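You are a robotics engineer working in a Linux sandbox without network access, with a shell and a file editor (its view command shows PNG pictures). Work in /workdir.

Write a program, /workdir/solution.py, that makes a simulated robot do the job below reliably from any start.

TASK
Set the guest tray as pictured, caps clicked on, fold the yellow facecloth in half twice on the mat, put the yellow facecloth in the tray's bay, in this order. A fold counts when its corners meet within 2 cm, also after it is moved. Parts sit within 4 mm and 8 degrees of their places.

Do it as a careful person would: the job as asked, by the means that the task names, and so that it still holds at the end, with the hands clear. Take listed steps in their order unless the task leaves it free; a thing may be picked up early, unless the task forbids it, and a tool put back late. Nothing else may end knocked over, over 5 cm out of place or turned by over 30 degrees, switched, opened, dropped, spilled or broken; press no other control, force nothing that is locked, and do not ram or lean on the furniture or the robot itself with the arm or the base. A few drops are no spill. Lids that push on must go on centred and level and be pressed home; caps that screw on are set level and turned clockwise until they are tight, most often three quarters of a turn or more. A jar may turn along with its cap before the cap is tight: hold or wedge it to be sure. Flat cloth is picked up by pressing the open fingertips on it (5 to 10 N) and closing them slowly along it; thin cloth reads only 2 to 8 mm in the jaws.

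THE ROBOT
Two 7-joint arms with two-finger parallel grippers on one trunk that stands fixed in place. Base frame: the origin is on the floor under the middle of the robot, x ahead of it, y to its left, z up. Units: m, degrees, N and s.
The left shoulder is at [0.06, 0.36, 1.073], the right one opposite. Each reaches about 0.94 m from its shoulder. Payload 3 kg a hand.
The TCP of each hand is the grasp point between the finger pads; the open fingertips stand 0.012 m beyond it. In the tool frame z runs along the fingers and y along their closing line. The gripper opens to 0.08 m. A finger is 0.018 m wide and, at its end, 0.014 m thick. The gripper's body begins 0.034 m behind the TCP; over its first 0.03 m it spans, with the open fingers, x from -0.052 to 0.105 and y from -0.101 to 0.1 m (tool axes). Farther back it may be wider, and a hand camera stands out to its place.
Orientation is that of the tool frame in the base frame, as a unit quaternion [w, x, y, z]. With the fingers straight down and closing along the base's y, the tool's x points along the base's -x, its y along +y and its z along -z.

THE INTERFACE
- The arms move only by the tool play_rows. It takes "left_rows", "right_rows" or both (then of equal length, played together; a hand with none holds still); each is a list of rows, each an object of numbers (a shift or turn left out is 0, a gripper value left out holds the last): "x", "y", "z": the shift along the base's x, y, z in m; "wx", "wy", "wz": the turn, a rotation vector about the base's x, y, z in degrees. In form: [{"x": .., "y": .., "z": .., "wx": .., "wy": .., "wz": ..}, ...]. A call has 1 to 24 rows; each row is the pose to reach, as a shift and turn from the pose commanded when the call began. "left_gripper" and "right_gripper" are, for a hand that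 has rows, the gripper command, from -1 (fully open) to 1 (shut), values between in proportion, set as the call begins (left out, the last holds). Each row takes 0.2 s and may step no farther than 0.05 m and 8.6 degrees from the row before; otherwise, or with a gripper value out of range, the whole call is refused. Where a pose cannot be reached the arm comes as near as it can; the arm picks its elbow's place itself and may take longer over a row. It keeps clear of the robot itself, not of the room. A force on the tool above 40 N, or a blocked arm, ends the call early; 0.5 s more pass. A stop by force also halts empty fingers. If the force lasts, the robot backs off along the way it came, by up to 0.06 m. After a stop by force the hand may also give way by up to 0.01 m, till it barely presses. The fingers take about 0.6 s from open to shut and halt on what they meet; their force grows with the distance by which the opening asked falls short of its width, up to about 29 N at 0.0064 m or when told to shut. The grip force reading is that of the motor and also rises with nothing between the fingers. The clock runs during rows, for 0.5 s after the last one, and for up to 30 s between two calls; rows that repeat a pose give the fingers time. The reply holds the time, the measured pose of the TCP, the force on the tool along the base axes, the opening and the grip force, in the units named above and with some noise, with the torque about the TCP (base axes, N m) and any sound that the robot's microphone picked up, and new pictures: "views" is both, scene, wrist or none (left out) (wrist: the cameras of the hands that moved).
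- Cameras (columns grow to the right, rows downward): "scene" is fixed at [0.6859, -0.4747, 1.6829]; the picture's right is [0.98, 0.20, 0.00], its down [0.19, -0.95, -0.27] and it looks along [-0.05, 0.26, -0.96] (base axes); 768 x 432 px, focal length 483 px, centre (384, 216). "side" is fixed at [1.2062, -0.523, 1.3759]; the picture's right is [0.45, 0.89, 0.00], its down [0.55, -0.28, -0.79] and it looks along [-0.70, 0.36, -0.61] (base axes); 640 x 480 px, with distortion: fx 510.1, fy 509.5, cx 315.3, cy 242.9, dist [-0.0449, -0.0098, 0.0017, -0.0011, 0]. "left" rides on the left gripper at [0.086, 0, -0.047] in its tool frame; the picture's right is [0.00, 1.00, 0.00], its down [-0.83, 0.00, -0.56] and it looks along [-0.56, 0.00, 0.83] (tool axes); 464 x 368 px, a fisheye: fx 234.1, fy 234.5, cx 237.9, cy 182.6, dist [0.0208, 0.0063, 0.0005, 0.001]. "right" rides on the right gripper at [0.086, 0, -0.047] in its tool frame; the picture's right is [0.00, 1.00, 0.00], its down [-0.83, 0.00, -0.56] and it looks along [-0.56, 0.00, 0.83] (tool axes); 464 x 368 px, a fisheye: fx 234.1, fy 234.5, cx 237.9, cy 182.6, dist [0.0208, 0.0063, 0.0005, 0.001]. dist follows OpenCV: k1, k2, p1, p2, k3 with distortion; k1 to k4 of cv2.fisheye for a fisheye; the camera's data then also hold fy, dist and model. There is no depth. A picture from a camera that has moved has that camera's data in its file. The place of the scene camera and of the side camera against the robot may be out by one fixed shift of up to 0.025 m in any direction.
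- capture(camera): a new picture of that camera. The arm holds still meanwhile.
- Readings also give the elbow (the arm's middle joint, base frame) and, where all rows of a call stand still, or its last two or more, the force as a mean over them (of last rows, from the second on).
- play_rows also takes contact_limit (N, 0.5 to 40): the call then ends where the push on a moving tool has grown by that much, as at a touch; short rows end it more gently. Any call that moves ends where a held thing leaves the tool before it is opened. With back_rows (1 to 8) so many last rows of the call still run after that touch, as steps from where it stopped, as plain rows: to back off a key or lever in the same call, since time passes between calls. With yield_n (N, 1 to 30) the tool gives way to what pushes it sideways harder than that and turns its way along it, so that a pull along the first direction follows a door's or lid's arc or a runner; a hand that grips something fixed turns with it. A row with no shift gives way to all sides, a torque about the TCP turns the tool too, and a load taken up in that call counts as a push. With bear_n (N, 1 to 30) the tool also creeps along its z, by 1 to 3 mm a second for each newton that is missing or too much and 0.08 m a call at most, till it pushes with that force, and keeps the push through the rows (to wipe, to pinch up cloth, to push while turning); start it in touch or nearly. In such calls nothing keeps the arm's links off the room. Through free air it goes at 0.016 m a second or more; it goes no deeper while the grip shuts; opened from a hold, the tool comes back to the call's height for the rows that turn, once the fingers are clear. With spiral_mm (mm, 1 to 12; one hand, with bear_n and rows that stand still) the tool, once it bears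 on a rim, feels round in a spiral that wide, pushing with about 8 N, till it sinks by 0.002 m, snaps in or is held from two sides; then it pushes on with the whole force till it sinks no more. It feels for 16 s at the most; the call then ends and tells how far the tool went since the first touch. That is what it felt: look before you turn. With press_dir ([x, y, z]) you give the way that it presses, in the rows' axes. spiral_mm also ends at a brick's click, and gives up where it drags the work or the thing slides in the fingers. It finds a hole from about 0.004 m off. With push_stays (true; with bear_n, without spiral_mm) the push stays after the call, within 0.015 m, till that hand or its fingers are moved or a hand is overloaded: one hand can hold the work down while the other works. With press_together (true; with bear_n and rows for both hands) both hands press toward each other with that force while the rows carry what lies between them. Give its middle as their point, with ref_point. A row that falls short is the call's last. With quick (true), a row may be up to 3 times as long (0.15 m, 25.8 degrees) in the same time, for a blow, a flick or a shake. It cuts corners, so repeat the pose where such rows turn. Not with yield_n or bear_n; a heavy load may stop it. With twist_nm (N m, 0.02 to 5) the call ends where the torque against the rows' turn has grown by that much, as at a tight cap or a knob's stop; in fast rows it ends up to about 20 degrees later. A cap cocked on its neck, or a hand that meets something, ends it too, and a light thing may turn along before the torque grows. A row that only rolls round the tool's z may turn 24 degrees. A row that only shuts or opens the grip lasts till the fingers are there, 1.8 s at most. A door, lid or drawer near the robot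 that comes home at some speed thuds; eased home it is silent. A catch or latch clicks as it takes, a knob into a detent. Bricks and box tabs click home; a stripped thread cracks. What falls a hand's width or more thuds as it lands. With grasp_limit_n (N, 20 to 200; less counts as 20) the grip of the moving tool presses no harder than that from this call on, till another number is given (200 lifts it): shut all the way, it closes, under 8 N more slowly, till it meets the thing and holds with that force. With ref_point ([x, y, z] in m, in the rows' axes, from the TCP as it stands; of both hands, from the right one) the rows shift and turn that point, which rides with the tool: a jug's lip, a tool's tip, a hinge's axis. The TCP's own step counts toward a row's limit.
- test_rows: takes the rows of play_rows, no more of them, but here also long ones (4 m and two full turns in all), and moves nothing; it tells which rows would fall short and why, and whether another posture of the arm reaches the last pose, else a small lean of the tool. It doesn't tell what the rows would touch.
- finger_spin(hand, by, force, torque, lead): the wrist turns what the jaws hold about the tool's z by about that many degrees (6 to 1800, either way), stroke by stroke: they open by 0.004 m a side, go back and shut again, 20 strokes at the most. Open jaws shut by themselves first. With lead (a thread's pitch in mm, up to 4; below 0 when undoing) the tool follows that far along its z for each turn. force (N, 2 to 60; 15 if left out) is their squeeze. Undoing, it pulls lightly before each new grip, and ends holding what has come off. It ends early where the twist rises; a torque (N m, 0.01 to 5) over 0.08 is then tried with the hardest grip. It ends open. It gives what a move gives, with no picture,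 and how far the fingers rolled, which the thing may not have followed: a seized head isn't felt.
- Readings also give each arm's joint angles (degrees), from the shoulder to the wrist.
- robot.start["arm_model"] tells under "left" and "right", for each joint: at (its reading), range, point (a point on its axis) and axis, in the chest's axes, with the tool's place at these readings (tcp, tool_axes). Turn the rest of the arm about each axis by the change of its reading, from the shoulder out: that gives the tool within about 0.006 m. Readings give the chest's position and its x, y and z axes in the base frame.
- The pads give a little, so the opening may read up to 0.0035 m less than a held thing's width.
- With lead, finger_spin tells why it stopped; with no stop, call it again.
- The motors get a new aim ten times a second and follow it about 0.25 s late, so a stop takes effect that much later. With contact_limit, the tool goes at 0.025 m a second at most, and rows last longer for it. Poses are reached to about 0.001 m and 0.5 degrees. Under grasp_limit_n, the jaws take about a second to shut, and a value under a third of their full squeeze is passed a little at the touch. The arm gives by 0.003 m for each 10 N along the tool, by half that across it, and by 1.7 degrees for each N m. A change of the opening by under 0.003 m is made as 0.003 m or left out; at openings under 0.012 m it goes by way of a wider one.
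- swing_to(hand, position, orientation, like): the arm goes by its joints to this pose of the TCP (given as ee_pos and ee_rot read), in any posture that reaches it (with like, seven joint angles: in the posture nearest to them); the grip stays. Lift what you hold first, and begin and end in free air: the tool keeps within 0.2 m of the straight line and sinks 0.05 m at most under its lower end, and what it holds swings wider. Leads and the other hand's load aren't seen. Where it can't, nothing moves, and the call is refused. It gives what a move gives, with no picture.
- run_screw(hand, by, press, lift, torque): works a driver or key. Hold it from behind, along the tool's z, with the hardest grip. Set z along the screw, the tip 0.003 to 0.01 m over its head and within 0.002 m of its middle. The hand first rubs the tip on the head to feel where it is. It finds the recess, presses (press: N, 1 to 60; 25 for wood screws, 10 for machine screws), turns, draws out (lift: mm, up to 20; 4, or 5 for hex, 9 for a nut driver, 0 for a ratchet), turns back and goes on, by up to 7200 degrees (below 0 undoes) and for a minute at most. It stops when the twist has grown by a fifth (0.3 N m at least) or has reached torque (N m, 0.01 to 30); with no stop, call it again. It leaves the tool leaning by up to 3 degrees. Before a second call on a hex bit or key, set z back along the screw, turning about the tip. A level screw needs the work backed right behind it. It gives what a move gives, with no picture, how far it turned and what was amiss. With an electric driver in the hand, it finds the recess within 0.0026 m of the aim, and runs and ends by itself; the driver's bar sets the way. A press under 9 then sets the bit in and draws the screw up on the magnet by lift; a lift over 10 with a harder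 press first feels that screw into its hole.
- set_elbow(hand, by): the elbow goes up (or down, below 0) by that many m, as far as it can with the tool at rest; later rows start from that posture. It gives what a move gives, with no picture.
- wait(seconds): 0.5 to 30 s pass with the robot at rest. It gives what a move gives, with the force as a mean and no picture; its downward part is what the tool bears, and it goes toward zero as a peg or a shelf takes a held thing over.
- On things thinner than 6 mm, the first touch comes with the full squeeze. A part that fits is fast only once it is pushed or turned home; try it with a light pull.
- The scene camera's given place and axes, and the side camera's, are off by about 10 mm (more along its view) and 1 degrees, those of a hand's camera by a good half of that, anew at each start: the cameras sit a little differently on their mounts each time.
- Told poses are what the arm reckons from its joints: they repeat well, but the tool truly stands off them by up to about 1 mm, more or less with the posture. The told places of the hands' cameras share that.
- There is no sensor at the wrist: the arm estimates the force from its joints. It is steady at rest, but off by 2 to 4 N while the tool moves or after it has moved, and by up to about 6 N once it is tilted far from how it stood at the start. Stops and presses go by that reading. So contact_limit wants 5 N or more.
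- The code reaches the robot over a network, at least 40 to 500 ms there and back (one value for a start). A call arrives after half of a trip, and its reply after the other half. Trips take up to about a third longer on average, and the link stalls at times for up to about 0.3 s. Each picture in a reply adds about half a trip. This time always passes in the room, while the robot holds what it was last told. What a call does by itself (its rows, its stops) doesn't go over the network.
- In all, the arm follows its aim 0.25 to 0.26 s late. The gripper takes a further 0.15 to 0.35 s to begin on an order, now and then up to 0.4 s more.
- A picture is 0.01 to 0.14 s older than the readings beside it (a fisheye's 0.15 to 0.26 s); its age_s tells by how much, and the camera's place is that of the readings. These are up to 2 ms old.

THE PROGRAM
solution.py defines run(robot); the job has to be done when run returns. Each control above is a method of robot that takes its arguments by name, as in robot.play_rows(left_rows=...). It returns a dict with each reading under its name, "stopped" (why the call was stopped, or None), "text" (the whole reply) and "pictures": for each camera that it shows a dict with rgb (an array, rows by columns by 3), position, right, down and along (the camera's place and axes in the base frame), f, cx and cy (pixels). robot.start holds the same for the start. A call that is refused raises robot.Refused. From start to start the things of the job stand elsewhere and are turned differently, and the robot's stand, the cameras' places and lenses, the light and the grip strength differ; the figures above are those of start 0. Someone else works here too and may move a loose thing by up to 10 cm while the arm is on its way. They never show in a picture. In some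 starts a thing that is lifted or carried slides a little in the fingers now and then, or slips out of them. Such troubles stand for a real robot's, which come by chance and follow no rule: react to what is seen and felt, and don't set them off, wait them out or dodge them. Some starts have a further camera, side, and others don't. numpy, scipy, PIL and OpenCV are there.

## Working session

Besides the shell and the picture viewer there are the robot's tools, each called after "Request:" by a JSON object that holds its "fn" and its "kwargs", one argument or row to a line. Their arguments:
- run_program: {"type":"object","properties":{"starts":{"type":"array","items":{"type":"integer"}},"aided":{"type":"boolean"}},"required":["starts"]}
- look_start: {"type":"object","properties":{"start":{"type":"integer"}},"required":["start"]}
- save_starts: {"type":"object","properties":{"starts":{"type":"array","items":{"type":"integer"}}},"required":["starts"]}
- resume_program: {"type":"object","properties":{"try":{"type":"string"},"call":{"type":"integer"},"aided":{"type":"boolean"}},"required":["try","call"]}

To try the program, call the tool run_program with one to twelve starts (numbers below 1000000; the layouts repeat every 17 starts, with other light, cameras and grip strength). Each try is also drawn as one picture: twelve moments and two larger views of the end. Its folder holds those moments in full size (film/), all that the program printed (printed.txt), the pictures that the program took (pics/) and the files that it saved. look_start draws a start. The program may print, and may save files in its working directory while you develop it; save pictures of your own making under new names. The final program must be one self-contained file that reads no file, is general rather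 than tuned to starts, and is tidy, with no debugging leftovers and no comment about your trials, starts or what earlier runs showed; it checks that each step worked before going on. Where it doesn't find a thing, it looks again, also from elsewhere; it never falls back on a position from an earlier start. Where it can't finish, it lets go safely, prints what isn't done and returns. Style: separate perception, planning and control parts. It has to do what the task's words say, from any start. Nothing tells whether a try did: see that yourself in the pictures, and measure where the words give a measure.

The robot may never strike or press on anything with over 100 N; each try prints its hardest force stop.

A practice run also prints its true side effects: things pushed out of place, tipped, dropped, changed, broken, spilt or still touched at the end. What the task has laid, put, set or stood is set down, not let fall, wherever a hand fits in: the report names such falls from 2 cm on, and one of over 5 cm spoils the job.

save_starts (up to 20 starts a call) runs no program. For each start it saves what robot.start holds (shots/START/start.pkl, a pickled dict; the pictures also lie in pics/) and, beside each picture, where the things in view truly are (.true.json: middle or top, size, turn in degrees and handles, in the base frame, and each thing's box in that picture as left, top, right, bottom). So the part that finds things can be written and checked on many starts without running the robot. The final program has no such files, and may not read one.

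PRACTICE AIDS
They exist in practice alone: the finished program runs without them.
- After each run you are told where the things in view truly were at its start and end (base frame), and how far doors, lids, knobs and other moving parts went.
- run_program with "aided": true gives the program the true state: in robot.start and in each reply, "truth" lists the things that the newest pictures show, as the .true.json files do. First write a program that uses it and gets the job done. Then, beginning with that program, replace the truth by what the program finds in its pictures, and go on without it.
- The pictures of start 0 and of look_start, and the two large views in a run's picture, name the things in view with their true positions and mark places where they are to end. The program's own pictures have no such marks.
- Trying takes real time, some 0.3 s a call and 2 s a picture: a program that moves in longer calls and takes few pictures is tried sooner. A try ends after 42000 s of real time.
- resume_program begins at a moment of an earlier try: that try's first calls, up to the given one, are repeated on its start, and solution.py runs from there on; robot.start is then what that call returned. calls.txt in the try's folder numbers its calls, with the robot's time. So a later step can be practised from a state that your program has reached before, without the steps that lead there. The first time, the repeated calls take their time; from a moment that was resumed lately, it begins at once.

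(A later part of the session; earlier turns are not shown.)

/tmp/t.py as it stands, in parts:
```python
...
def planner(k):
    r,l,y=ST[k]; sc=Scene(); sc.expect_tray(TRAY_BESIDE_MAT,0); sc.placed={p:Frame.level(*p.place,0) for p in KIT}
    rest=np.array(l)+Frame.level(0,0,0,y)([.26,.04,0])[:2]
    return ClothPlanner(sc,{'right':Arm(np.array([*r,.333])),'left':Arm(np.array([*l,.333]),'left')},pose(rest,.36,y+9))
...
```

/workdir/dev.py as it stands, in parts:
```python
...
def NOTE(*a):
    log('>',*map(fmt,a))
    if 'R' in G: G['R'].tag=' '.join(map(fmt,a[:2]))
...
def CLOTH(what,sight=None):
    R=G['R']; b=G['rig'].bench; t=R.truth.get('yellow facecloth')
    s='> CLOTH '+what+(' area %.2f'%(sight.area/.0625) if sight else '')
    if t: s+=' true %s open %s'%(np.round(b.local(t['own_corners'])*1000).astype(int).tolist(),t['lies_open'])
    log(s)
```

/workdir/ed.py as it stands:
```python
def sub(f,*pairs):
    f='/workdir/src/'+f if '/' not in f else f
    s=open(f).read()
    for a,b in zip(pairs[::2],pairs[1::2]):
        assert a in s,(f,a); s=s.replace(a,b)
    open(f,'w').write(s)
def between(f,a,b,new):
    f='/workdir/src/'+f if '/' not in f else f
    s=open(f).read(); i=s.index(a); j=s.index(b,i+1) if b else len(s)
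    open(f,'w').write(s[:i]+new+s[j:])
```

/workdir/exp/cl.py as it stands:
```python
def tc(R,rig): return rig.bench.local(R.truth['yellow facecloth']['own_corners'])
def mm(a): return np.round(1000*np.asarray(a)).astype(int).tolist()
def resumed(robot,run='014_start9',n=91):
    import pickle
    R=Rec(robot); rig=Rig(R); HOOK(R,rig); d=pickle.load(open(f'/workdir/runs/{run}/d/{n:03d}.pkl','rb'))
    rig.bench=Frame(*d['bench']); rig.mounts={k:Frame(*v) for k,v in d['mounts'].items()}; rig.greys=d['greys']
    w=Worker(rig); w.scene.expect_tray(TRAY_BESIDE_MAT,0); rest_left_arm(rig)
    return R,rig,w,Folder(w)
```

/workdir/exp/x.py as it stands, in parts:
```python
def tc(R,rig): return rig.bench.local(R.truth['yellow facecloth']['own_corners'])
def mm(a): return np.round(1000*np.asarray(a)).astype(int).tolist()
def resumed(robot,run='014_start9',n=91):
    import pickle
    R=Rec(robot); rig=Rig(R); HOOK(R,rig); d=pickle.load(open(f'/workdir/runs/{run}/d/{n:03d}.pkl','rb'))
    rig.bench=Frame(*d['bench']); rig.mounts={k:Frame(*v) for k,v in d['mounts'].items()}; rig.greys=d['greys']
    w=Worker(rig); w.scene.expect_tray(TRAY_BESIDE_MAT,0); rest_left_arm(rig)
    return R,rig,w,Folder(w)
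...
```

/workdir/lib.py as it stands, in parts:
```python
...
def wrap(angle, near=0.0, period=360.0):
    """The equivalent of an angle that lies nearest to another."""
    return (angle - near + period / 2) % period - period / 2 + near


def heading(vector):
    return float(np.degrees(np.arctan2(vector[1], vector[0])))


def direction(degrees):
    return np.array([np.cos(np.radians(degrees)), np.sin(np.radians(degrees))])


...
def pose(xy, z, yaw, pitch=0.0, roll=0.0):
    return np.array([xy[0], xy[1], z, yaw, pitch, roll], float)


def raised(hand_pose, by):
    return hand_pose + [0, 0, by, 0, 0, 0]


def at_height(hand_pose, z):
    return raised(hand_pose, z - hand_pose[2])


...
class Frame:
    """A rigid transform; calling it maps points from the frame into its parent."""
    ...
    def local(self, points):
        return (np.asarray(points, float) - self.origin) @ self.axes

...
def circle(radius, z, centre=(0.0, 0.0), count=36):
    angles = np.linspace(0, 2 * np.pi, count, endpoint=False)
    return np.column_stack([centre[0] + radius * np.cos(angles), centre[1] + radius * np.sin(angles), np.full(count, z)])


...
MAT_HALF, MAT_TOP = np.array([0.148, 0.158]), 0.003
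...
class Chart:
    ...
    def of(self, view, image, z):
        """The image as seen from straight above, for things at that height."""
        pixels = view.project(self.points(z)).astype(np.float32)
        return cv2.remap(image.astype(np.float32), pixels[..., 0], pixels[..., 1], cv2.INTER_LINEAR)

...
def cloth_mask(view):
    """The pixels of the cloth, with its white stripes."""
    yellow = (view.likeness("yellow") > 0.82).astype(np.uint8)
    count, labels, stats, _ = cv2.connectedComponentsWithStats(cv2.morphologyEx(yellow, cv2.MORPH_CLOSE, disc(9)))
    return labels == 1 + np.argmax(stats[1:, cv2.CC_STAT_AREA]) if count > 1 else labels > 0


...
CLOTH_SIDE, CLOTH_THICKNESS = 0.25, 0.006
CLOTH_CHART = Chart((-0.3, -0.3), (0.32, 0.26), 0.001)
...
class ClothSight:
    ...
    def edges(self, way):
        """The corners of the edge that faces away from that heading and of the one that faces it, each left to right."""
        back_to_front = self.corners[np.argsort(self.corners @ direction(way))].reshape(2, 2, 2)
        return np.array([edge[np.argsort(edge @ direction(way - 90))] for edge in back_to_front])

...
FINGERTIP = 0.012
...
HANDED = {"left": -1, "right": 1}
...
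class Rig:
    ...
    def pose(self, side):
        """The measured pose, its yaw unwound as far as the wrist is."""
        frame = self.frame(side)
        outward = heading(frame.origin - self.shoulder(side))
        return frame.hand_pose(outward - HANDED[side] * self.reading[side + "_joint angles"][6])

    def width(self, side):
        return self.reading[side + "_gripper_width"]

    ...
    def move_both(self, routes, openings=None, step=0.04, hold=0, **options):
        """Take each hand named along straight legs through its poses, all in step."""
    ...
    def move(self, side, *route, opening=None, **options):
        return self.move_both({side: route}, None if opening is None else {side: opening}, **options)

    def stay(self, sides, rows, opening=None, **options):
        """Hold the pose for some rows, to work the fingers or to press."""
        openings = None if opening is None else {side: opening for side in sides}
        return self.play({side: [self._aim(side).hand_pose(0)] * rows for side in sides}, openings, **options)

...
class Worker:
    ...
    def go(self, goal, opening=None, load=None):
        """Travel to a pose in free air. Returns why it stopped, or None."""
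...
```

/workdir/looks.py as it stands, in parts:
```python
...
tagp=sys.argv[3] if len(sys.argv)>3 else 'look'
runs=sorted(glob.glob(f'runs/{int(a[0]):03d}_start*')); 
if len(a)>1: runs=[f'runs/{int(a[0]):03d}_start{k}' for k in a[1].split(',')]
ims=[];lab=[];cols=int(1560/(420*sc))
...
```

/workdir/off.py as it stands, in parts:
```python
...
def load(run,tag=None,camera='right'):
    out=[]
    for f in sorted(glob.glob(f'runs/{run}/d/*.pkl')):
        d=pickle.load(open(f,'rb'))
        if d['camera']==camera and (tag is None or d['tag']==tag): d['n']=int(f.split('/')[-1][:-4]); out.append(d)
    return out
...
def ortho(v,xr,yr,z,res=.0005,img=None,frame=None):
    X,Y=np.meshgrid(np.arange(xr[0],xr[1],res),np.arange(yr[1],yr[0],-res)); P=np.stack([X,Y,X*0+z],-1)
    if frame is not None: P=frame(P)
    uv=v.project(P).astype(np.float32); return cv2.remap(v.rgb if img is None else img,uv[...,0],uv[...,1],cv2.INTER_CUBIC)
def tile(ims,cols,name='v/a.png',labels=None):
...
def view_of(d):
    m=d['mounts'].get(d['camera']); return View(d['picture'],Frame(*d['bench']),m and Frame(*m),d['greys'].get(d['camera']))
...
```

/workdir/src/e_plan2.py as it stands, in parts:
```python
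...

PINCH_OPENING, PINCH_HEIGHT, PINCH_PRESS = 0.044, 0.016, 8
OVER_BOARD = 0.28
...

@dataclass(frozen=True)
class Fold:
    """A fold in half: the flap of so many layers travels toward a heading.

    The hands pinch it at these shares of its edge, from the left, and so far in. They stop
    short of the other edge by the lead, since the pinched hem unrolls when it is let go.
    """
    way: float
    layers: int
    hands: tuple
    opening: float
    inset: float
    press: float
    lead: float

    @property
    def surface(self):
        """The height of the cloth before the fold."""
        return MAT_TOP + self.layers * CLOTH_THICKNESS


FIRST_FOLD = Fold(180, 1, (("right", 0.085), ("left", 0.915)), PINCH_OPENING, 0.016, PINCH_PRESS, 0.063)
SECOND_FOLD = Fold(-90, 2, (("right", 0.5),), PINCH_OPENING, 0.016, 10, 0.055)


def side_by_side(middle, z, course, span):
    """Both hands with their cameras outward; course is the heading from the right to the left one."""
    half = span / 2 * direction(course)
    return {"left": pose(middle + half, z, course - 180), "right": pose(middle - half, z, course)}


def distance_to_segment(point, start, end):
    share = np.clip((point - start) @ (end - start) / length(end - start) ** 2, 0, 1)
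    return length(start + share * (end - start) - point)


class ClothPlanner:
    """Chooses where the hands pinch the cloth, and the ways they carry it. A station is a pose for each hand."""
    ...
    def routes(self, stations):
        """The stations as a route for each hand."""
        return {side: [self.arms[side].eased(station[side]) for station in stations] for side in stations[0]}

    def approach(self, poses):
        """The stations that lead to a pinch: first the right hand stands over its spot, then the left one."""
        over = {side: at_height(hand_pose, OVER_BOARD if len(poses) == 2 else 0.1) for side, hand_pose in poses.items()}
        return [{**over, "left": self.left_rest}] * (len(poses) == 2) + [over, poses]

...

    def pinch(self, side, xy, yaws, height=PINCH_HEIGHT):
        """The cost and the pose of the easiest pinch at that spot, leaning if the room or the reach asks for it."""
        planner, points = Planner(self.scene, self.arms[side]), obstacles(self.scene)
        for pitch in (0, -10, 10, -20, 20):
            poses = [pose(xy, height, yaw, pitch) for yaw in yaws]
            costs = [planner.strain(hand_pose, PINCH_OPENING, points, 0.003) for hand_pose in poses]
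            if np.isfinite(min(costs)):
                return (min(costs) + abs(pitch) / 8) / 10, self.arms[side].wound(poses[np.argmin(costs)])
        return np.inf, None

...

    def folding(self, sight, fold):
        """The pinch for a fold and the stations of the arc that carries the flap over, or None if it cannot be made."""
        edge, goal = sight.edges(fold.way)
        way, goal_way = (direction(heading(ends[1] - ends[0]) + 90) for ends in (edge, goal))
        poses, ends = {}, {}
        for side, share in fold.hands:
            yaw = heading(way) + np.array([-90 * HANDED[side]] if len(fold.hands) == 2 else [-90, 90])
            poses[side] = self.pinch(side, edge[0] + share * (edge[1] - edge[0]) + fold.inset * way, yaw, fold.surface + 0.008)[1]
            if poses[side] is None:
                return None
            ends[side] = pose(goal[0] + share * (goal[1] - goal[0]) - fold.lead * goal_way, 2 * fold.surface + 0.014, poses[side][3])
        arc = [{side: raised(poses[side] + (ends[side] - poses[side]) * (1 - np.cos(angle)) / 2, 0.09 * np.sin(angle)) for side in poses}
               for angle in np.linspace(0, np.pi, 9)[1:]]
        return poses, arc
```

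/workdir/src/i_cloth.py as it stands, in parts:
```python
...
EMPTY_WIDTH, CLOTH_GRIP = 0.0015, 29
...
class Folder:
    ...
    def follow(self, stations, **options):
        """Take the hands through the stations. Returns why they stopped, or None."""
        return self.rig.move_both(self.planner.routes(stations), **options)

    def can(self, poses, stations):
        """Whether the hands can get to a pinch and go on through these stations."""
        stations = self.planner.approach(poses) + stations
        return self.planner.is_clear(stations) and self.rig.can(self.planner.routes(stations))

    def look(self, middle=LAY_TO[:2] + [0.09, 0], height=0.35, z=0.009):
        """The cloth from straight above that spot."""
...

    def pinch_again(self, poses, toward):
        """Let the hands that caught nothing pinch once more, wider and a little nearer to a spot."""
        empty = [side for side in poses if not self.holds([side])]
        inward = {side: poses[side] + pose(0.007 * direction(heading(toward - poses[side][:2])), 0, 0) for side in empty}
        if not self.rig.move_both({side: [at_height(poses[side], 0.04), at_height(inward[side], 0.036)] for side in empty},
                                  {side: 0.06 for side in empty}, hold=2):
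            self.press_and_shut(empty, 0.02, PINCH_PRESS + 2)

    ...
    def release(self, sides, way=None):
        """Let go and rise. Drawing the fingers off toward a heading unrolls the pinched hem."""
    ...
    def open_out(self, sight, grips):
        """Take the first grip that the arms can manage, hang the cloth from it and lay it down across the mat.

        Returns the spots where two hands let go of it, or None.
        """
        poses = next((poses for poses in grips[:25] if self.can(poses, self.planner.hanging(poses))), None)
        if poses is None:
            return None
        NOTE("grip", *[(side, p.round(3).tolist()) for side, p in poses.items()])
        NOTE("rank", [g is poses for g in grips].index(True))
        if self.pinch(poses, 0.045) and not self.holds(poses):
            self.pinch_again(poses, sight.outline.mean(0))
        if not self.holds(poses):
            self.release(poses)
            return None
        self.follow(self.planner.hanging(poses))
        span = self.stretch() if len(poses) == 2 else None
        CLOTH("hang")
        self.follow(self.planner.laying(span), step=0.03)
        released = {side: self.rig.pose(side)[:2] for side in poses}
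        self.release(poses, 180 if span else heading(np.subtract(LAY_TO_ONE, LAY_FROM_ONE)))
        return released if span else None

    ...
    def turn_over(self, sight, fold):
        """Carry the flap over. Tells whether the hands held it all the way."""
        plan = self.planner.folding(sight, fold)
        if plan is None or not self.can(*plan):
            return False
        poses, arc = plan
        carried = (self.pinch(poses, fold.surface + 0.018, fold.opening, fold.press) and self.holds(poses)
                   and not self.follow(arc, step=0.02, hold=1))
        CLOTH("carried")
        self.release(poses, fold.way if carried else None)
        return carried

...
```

View /workdir/v/a.png

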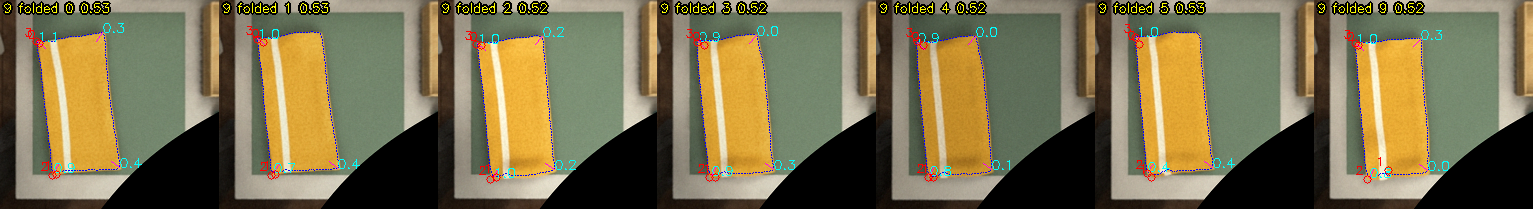

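```bash
cd /workdir
python - <<'E'
from ed import *
between('e_plan2.py','@dataclass(frozen=True)\nclass Fold','def side_by_side','''@dataclass(frozen=True)
class Nip:
    """A pinch at the edge of so many layers, so far in. The hand tilts for its outer finger to reach under them all."""
    layers: int
    opening: float
    inset: float
    press: float
    tilt: float = 0.0

    @property
    def surface(self):
        return MAT_TOP + self.layers * CLOTH_THICKNESS


@dataclass(frozen=True)
class Fold:
    """A fold in half: the flap travels toward a heading, in hands that pinch it at these shares of its edge.

    They stop short of the other edge by the lead, since the pinched hem unrolls when it is let go.
    """
    way: float
    hands: tuple
    nip: Nip
    lead: float


ONE_LAYER, TWO_LAYERS, FOUR_LAYERS = Nip(1, 0.044, 0.016, 8), Nip(2, 0.044, 0.014, 12, 9), Nip(4, 0.056, 0.019, 12, 12)
FIRST_FOLD = Fold(180, (("right", 0.085), ("left", 0.915)), ONE_LAYER, 0.063)
SECOND_FOLD = Fold(-90, (("right", 0.45),), TWO_LAYERS, 0.05)


def tilted(hand_pose, way, tilt):
    """The pose, rolled so that the fingers point toward a heading along which the jaws close."""
    return np.array([*hand_pose[:5], tilt * np.sign(wrap(way - hand_pose[3]))])


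''')
between('e_plan2.py','    def folding(self',None,'''    def nipping(self, side, edge, share, nip, turns):
        """The pose for a pinch at that share of an edge, with the hand at one of these turns from the way in, or None."""
        way = heading(edge[1] - edge[0]) + 90
        xy = edge[0] + share * (edge[1] - edge[0]) + nip.inset * direction(way)
        hand_pose = self.pinch(side, xy, way + np.array(turns), nip.surface + FINGERTIP)[1]
        return None if hand_pose is None else tilted(hand_pose, way, nip.tilt)

    def folding(self, sight, fold):
        """The pinch for a fold and the stations of the arc that carries the flap over, or None if it cannot be made."""
        edge, goal = sight.edges(fold.way)
        way = heading(goal[1] - goal[0]) + 90
        poses, ends = {}, {}
        for side, share in fold.hands:
            poses[side] = self.nipping(side, edge, share, fold.nip, [-90 * HANDED[side]] if len(fold.hands) == 2 else [-90, 90])
            if poses[side] is None:
                return None
            xy = goal[0] + share * (goal[1] - goal[0]) - fold.lead * direction(way)
            ends[side] = tilted(pose(xy, 2 * fold.nip.surface + 0.014, poses[side][3]), way, -2 * fold.nip.tilt)
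        arc = [{side: raised(poses[side] + (ends[side] - poses[side]) * (1 - np.cos(angle)) / 2, 0.085 * np.sin(angle)) for side in poses}
               for angle in np.linspace(0, np.pi, 9)[1:]]
        return poses, arc

    def stowing(self, sight, turn=90, nip=FOUR_LAYERS):
        """The pinch at the last fold's back and the stations that lift the cloth and lay it into the bay, or None."""
        back, _ = sight.edges(SECOND_FOLD.way)
        hand_pose = self.nipping("right", back, 0.5, nip, [turn])
        if hand_pose is None:
            return None
        tray, way = self.scene.tray, direction(heading(back[1] - back[0]) + 90)
        lifting = [pose(hand_pose[:2] + ahead * way, z, hand_pose[3]) for ahead, z in ((0.02, 0.08), (0.06, 0.19))]
        laying = [pose(tray([0, y, 0]), z, tray.yaw) for y, z in ((0.05, 0.19), (0.07, 0.14), (-0.03, 0.05))]
        return {"right": hand_pose}, [{"right": step} for step in lifting + laying]
''')
sub('e_plan2.py','PINCH_OPENING, PINCH_HEIGHT, PINCH_PRESS = 0.044, 0.016, 8','PINCH_OPENING, PINCH_HEIGHT = 0.044, 0.018')
between('i_cloth.py','    def pinch(self','    def pinch_again','''    def pinch(self, poses, nip, above=0.004):
        """Come down to just above the poses, press the open fingertips on the cloth and shut them.

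        Returns False if the way was blocked.
        """
        over = self.planner.routes(self.planner.approach(poses)[:-1])
        if (self.worker.go(over["right"][0], nip.opening)
                or (len(poses) == 2 and self.rig.move("left", over["left"][-1], opening=nip.opening))
                or self.rig.move_both({side: [at_height(poses[side], 0.085)] for side in poses})
                or self.rig.move_both({side: [raised(poses[side], above)] for side in poses}, step=0.015)):
            return False
        self.press_and_shut(poses, above + nip.layers * 0.004, nip.press)
        return True

    def press_and_shut(self, sides, depth, press):
        self.rig.stay(sides, 5 + int(depth / 0.004), bear_n=press)
        self.rig.stay(sides, 8, 0.0, bear_n=press, grasp_limit_n=CLOTH_GRIP)
        self.rig.stay(sides, 1)
        NOTE("pinched", *[(side, self.rig.width(side), round(float(self.rig.pose(side)[2]), 4)) for side in sides])

''')
sub('i_cloth.py','PINCH_PRESS + 2','ONE_LAYER.press + 2','self.pinch(poses, 0.045)','self.pinch(poses, ONE_LAYER, 0.027)','self.pinch(poses, fold.surface + 0.018, fold.opening, fold.press)','self.pinch(poses, fold.nip)')
E
cat exp/cl.py - > exp/x.py <<'E'
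def run(robot):
    R,rig,w,f=resumed(robot)
    NOTE('folded',1); s=f.look(np.array([-.06,-.02]),.3,.012); CLOTH('fold1',s); log('> corners',mm(s.corners))
    log('>',f.turn_over(s,SECOND_FOLD))
    NOTE('folded',2); s=f.look(np.array([-.06,-.08]),.28,.018); CLOTH('fold2',s); log('> corners',mm(s.corners))
    poses,st=f.planner.stowing(s); log('>',f.can(poses,st))
    f.pinch(poses,FOUR_LAYERS); CLOTH('pinched'); f.follow(st[:3],step=.025); CLOTH('over'); f.follow(st[3:],step=.015); CLOTH('laid'); f.release(poses); CLOTH('released')
    NOTE('folded',3); s=f.look(np.array([.27,.06]),.28,.022)
E
python build.py exp/x.py
cat > sh.py <<'E'
"sh.py RUN[_starts] [tags]: close-ups of the cloth, with true corners"
from off import *
a=sys.argv[1].split('_'); tags=tuple((sys.argv[2] if len(sys.argv)>2 else 'folded').split(',')); sc=float(sys.argv[3]) if len(sys.argv)>3 else 1.2
runs=sorted(glob.glob(f'runs/{int(a[0]):03d}_start*')) if len(a)==1 else [f'runs/{int(a[0]):03d}_start{k}' for k in a[1].split(',')]
ims=[];lab=[]
for r in runs:
    r=r.split('/')[1]
    for d in load(r):
        if not d['tag'].startswith(tags): continue
        v=view_of(d); b=Frame(*d['bench']); t=[x for x in d['truth'] or [] if 'cloth' in x['name']]
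        P=CLOTH_CHART.xy[CLOTH_CHART.of(v,cloth_mask(v),.015)>.5] if not t else None
        c=b.local(t[0]['centre'])[:2] if t else P.mean(0); hx,hy=.11,.145
        im=ortho(v,(c[0]-hx,c[0]+hx),(c[1]-hy,c[1]+hy),.015,.001/sc).copy()
        for k,q in enumerate(b.local(t[0]['own_corners']) if t else []):
            p=(int((q[0]-c[0]+hx)*1000*sc),int((c[1]+hy-q[1])*1000*sc)); cv2.circle(im,p,2,(255,0,0),1); cv2.putText(im,str(k),np.add(p,(-10,-4)),0,.35,(0,0,255),1)
        ims.append(im); lab.append(r.split('start')[1]+' #%d '%d['n']+d['tag'])
tile(ims,int(1590/(220*sc)),labels=lab)
E
```

```text
(no output)
```

Request:
{"fn": "resume_program", "kwargs": {
  "try": "020_start9",
  "call": 109,
  "aided": true
}}

```text
start 9: the program ran to its end; ended at 285 s after 21 calls; force stops 0; side effects: none; picture: runs/022_start9/film.png
truly, at the start (base frame, m): soap dish middle [0.819, -0.462, 0.749], turned -41.0 degrees; soap rest middle [0.785, -0.536, 0.746], turned -25.0 degrees; guest soap middle [0.726, -0.433, 0.749], turned 52.0 degrees; cotton pot middle [0.785, -0.378, 0.763], turned -48.0 degrees; pot lid middle [0.67, -0.383, 0.749], turned -51.0 degrees; shampoo bottle middle [0.653, -0.245, 0.78], turned -59.0 degrees; lotion bottle middle [0.612, -0.344, 0.78], turned -114.0 degrees; shower gel bottle middle [0.699, -0.278, 0.78], turned -42.0 degrees; bath oil bottle middle [0.658, -0.312, 0.78], turned -54.0 degrees; bottle cap middle [0.58, -0.289, 0.748], turned -26.0 degrees; bottle cap middle [0.523, -0.321, 0.748], turned -112.0 degrees; bottle cap middle [0.562, -0.364, 0.748], turned -154.0 degrees; bottle cap middle [0.683, -0.472, 0.748], turned 129.0 degrees; yellow facecloth middle [0.478, -0.055, 0.765],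 its own corners [[0.387, -0.092, 0.755], [0.467, -0.075, 0.746], [0.606, -0.125, 0.758], [0.385, -0.063, 0.759]], 32% lying open; mat top [0.531, -0.056, 0.743], turned -45.0 degrees; tray's bay top [0.778, -0.19, 0.748], turned -45.0 degrees
truly, at the end (base frame, m): soap dish middle [0.819, -0.462, 0.749], turned -41.0 degrees; soap rest middle [0.785, -0.536, 0.746], turned -25.0 degrees; guest soap middle [0.726, -0.433, 0.749], turned 52.0 degrees; cotton pot middle [0.785, -0.378, 0.763], turned -48.0 degrees; pot lid middle [0.67, -0.383, 0.749], turned -51.0 degrees; shampoo bottle middle [0.653, -0.245, 0.78], turned -59.0 degrees; lotion bottle middle [0.612, -0.344, 0.78], turned -114.0 degrees; shower gel bottle middle [0.699, -0.278, 0.78], turned -42.0 degrees; bath oil bottle middle [0.658, -0.312, 0.78], turned -54.0 degrees; bottle cap middle [0.58, -0.289, 0.748], turned -26.0 degrees; bottle cap middle [0.523, -0.321, 0.748], turned -112.0 degrees; bottle cap middle [0.562, -0.364, 0.748], turned -154.0 degrees; bottle cap middle [0.683, -0.472, 0.748], turned 129.0 degrees; yellow facecloth middle [0.753, -0.167, 0.761], its own corners [[0.692, -0.191, 0.772], [0.703, -0.067, 0.746], [0.705, -0.064, 0.752], [0.677, -0.208, 0.771]], 36% lying open; mat top [0.531, -0.056, 0.743], turned -45.0 degrees; tray's bay top [0.778, -0.19, 0.748], turned -45.0 degrees
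```

```bash
cd /workdir; grep -E '^> |STOP|reach' runs/022_start9/log.txt | cut -c1-250; ./py sh.py 22 folded 1.5; grep -n capture runs/022_start9/calls.txt | tail -3
```

```text
> folded 1
> CLOTH fold1 area 0.52 true [[-134, 97, 7], [-101, -157, 8], [-107, -152, 21], [-136, 95, 21]] open 0.51
> corners [[-136, 100], [-105, -151], [19, -142], [-12, 115]]
> False
> folded 2
> CLOTH fold2 area 0.50 true [[-134, 97, 7], [-101, -157, 8], [-107, -152, 21], [-136, 95, 21]] open 0.51
> corners [[-134, 98], [-103, -150], [16, -139], [-14, 112]]
 #6 test every row is in reach
> True
> pinched ('right', 0.0088, 0.0206)
> CLOTH pinched true [[-124, 96, 6], [-101, -157, 8], [-107, -151, 21], [-128, 96, 17]] open 0.48
> CLOTH over true [[218, 150, 180], [130, 113, 6], [128, 119, 13], [213, 148, 190]] open 0.29
> CLOTH laid true [[221, 71, 44], [130, 114, 6], [130, 117, 11], [213, 66, 54]] open 0.3
> CLOTH released true [[210, 18, 32], [130, 114, 6], [130, 117, 12], [212, -4, 31]] open 0.36
> folded 3
112:112 249.9 s capture
114:114 251.4 s capture
130:130 285.0 s capture
```

View /workdir/v/a.png

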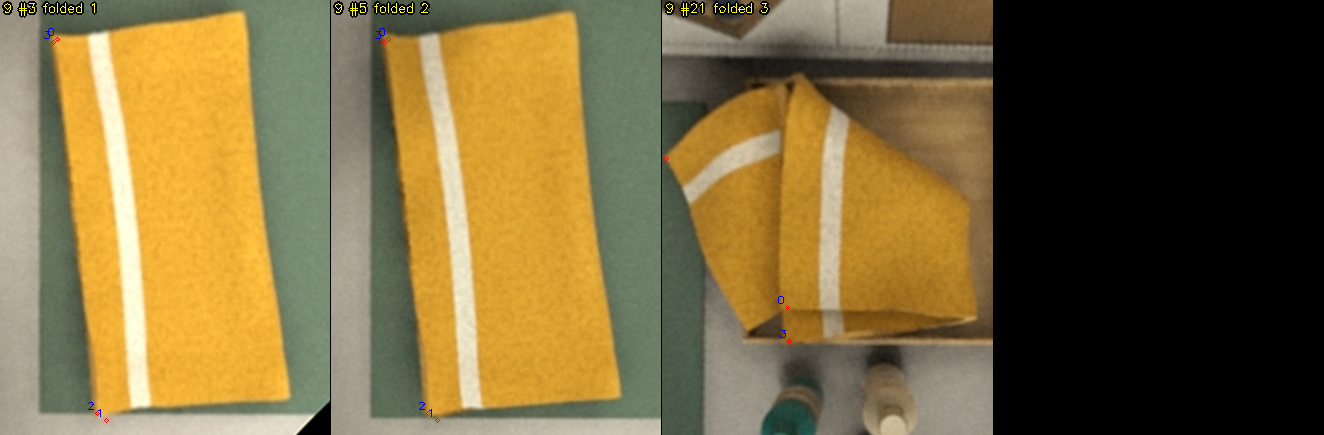

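```bash
cd /workdir && ls && wc -l src/*.py
```

```text
__pycache__
ba.py
build.py
cam.py
clo.py
dev.py
ed.py
exp
lib.py
looks.py
mont.py
off.py
pairs.py
pics
py
runs
sh.py
shots
solution.py
src
start0
tr.py
v
xlib.py
  135 src/a_base.py
  105 src/a_kit.py
  181 src/b_view.py
  291 src/c_find.py
   88 src/d_cloth.py
  305 src/e_plan.py
  199 src/e_plan2.py
  140 src/f_rig.py
  131 src/g_worker.py
  186 src/h_tray.py
  148 src/i_cloth.py
 1909 total
```

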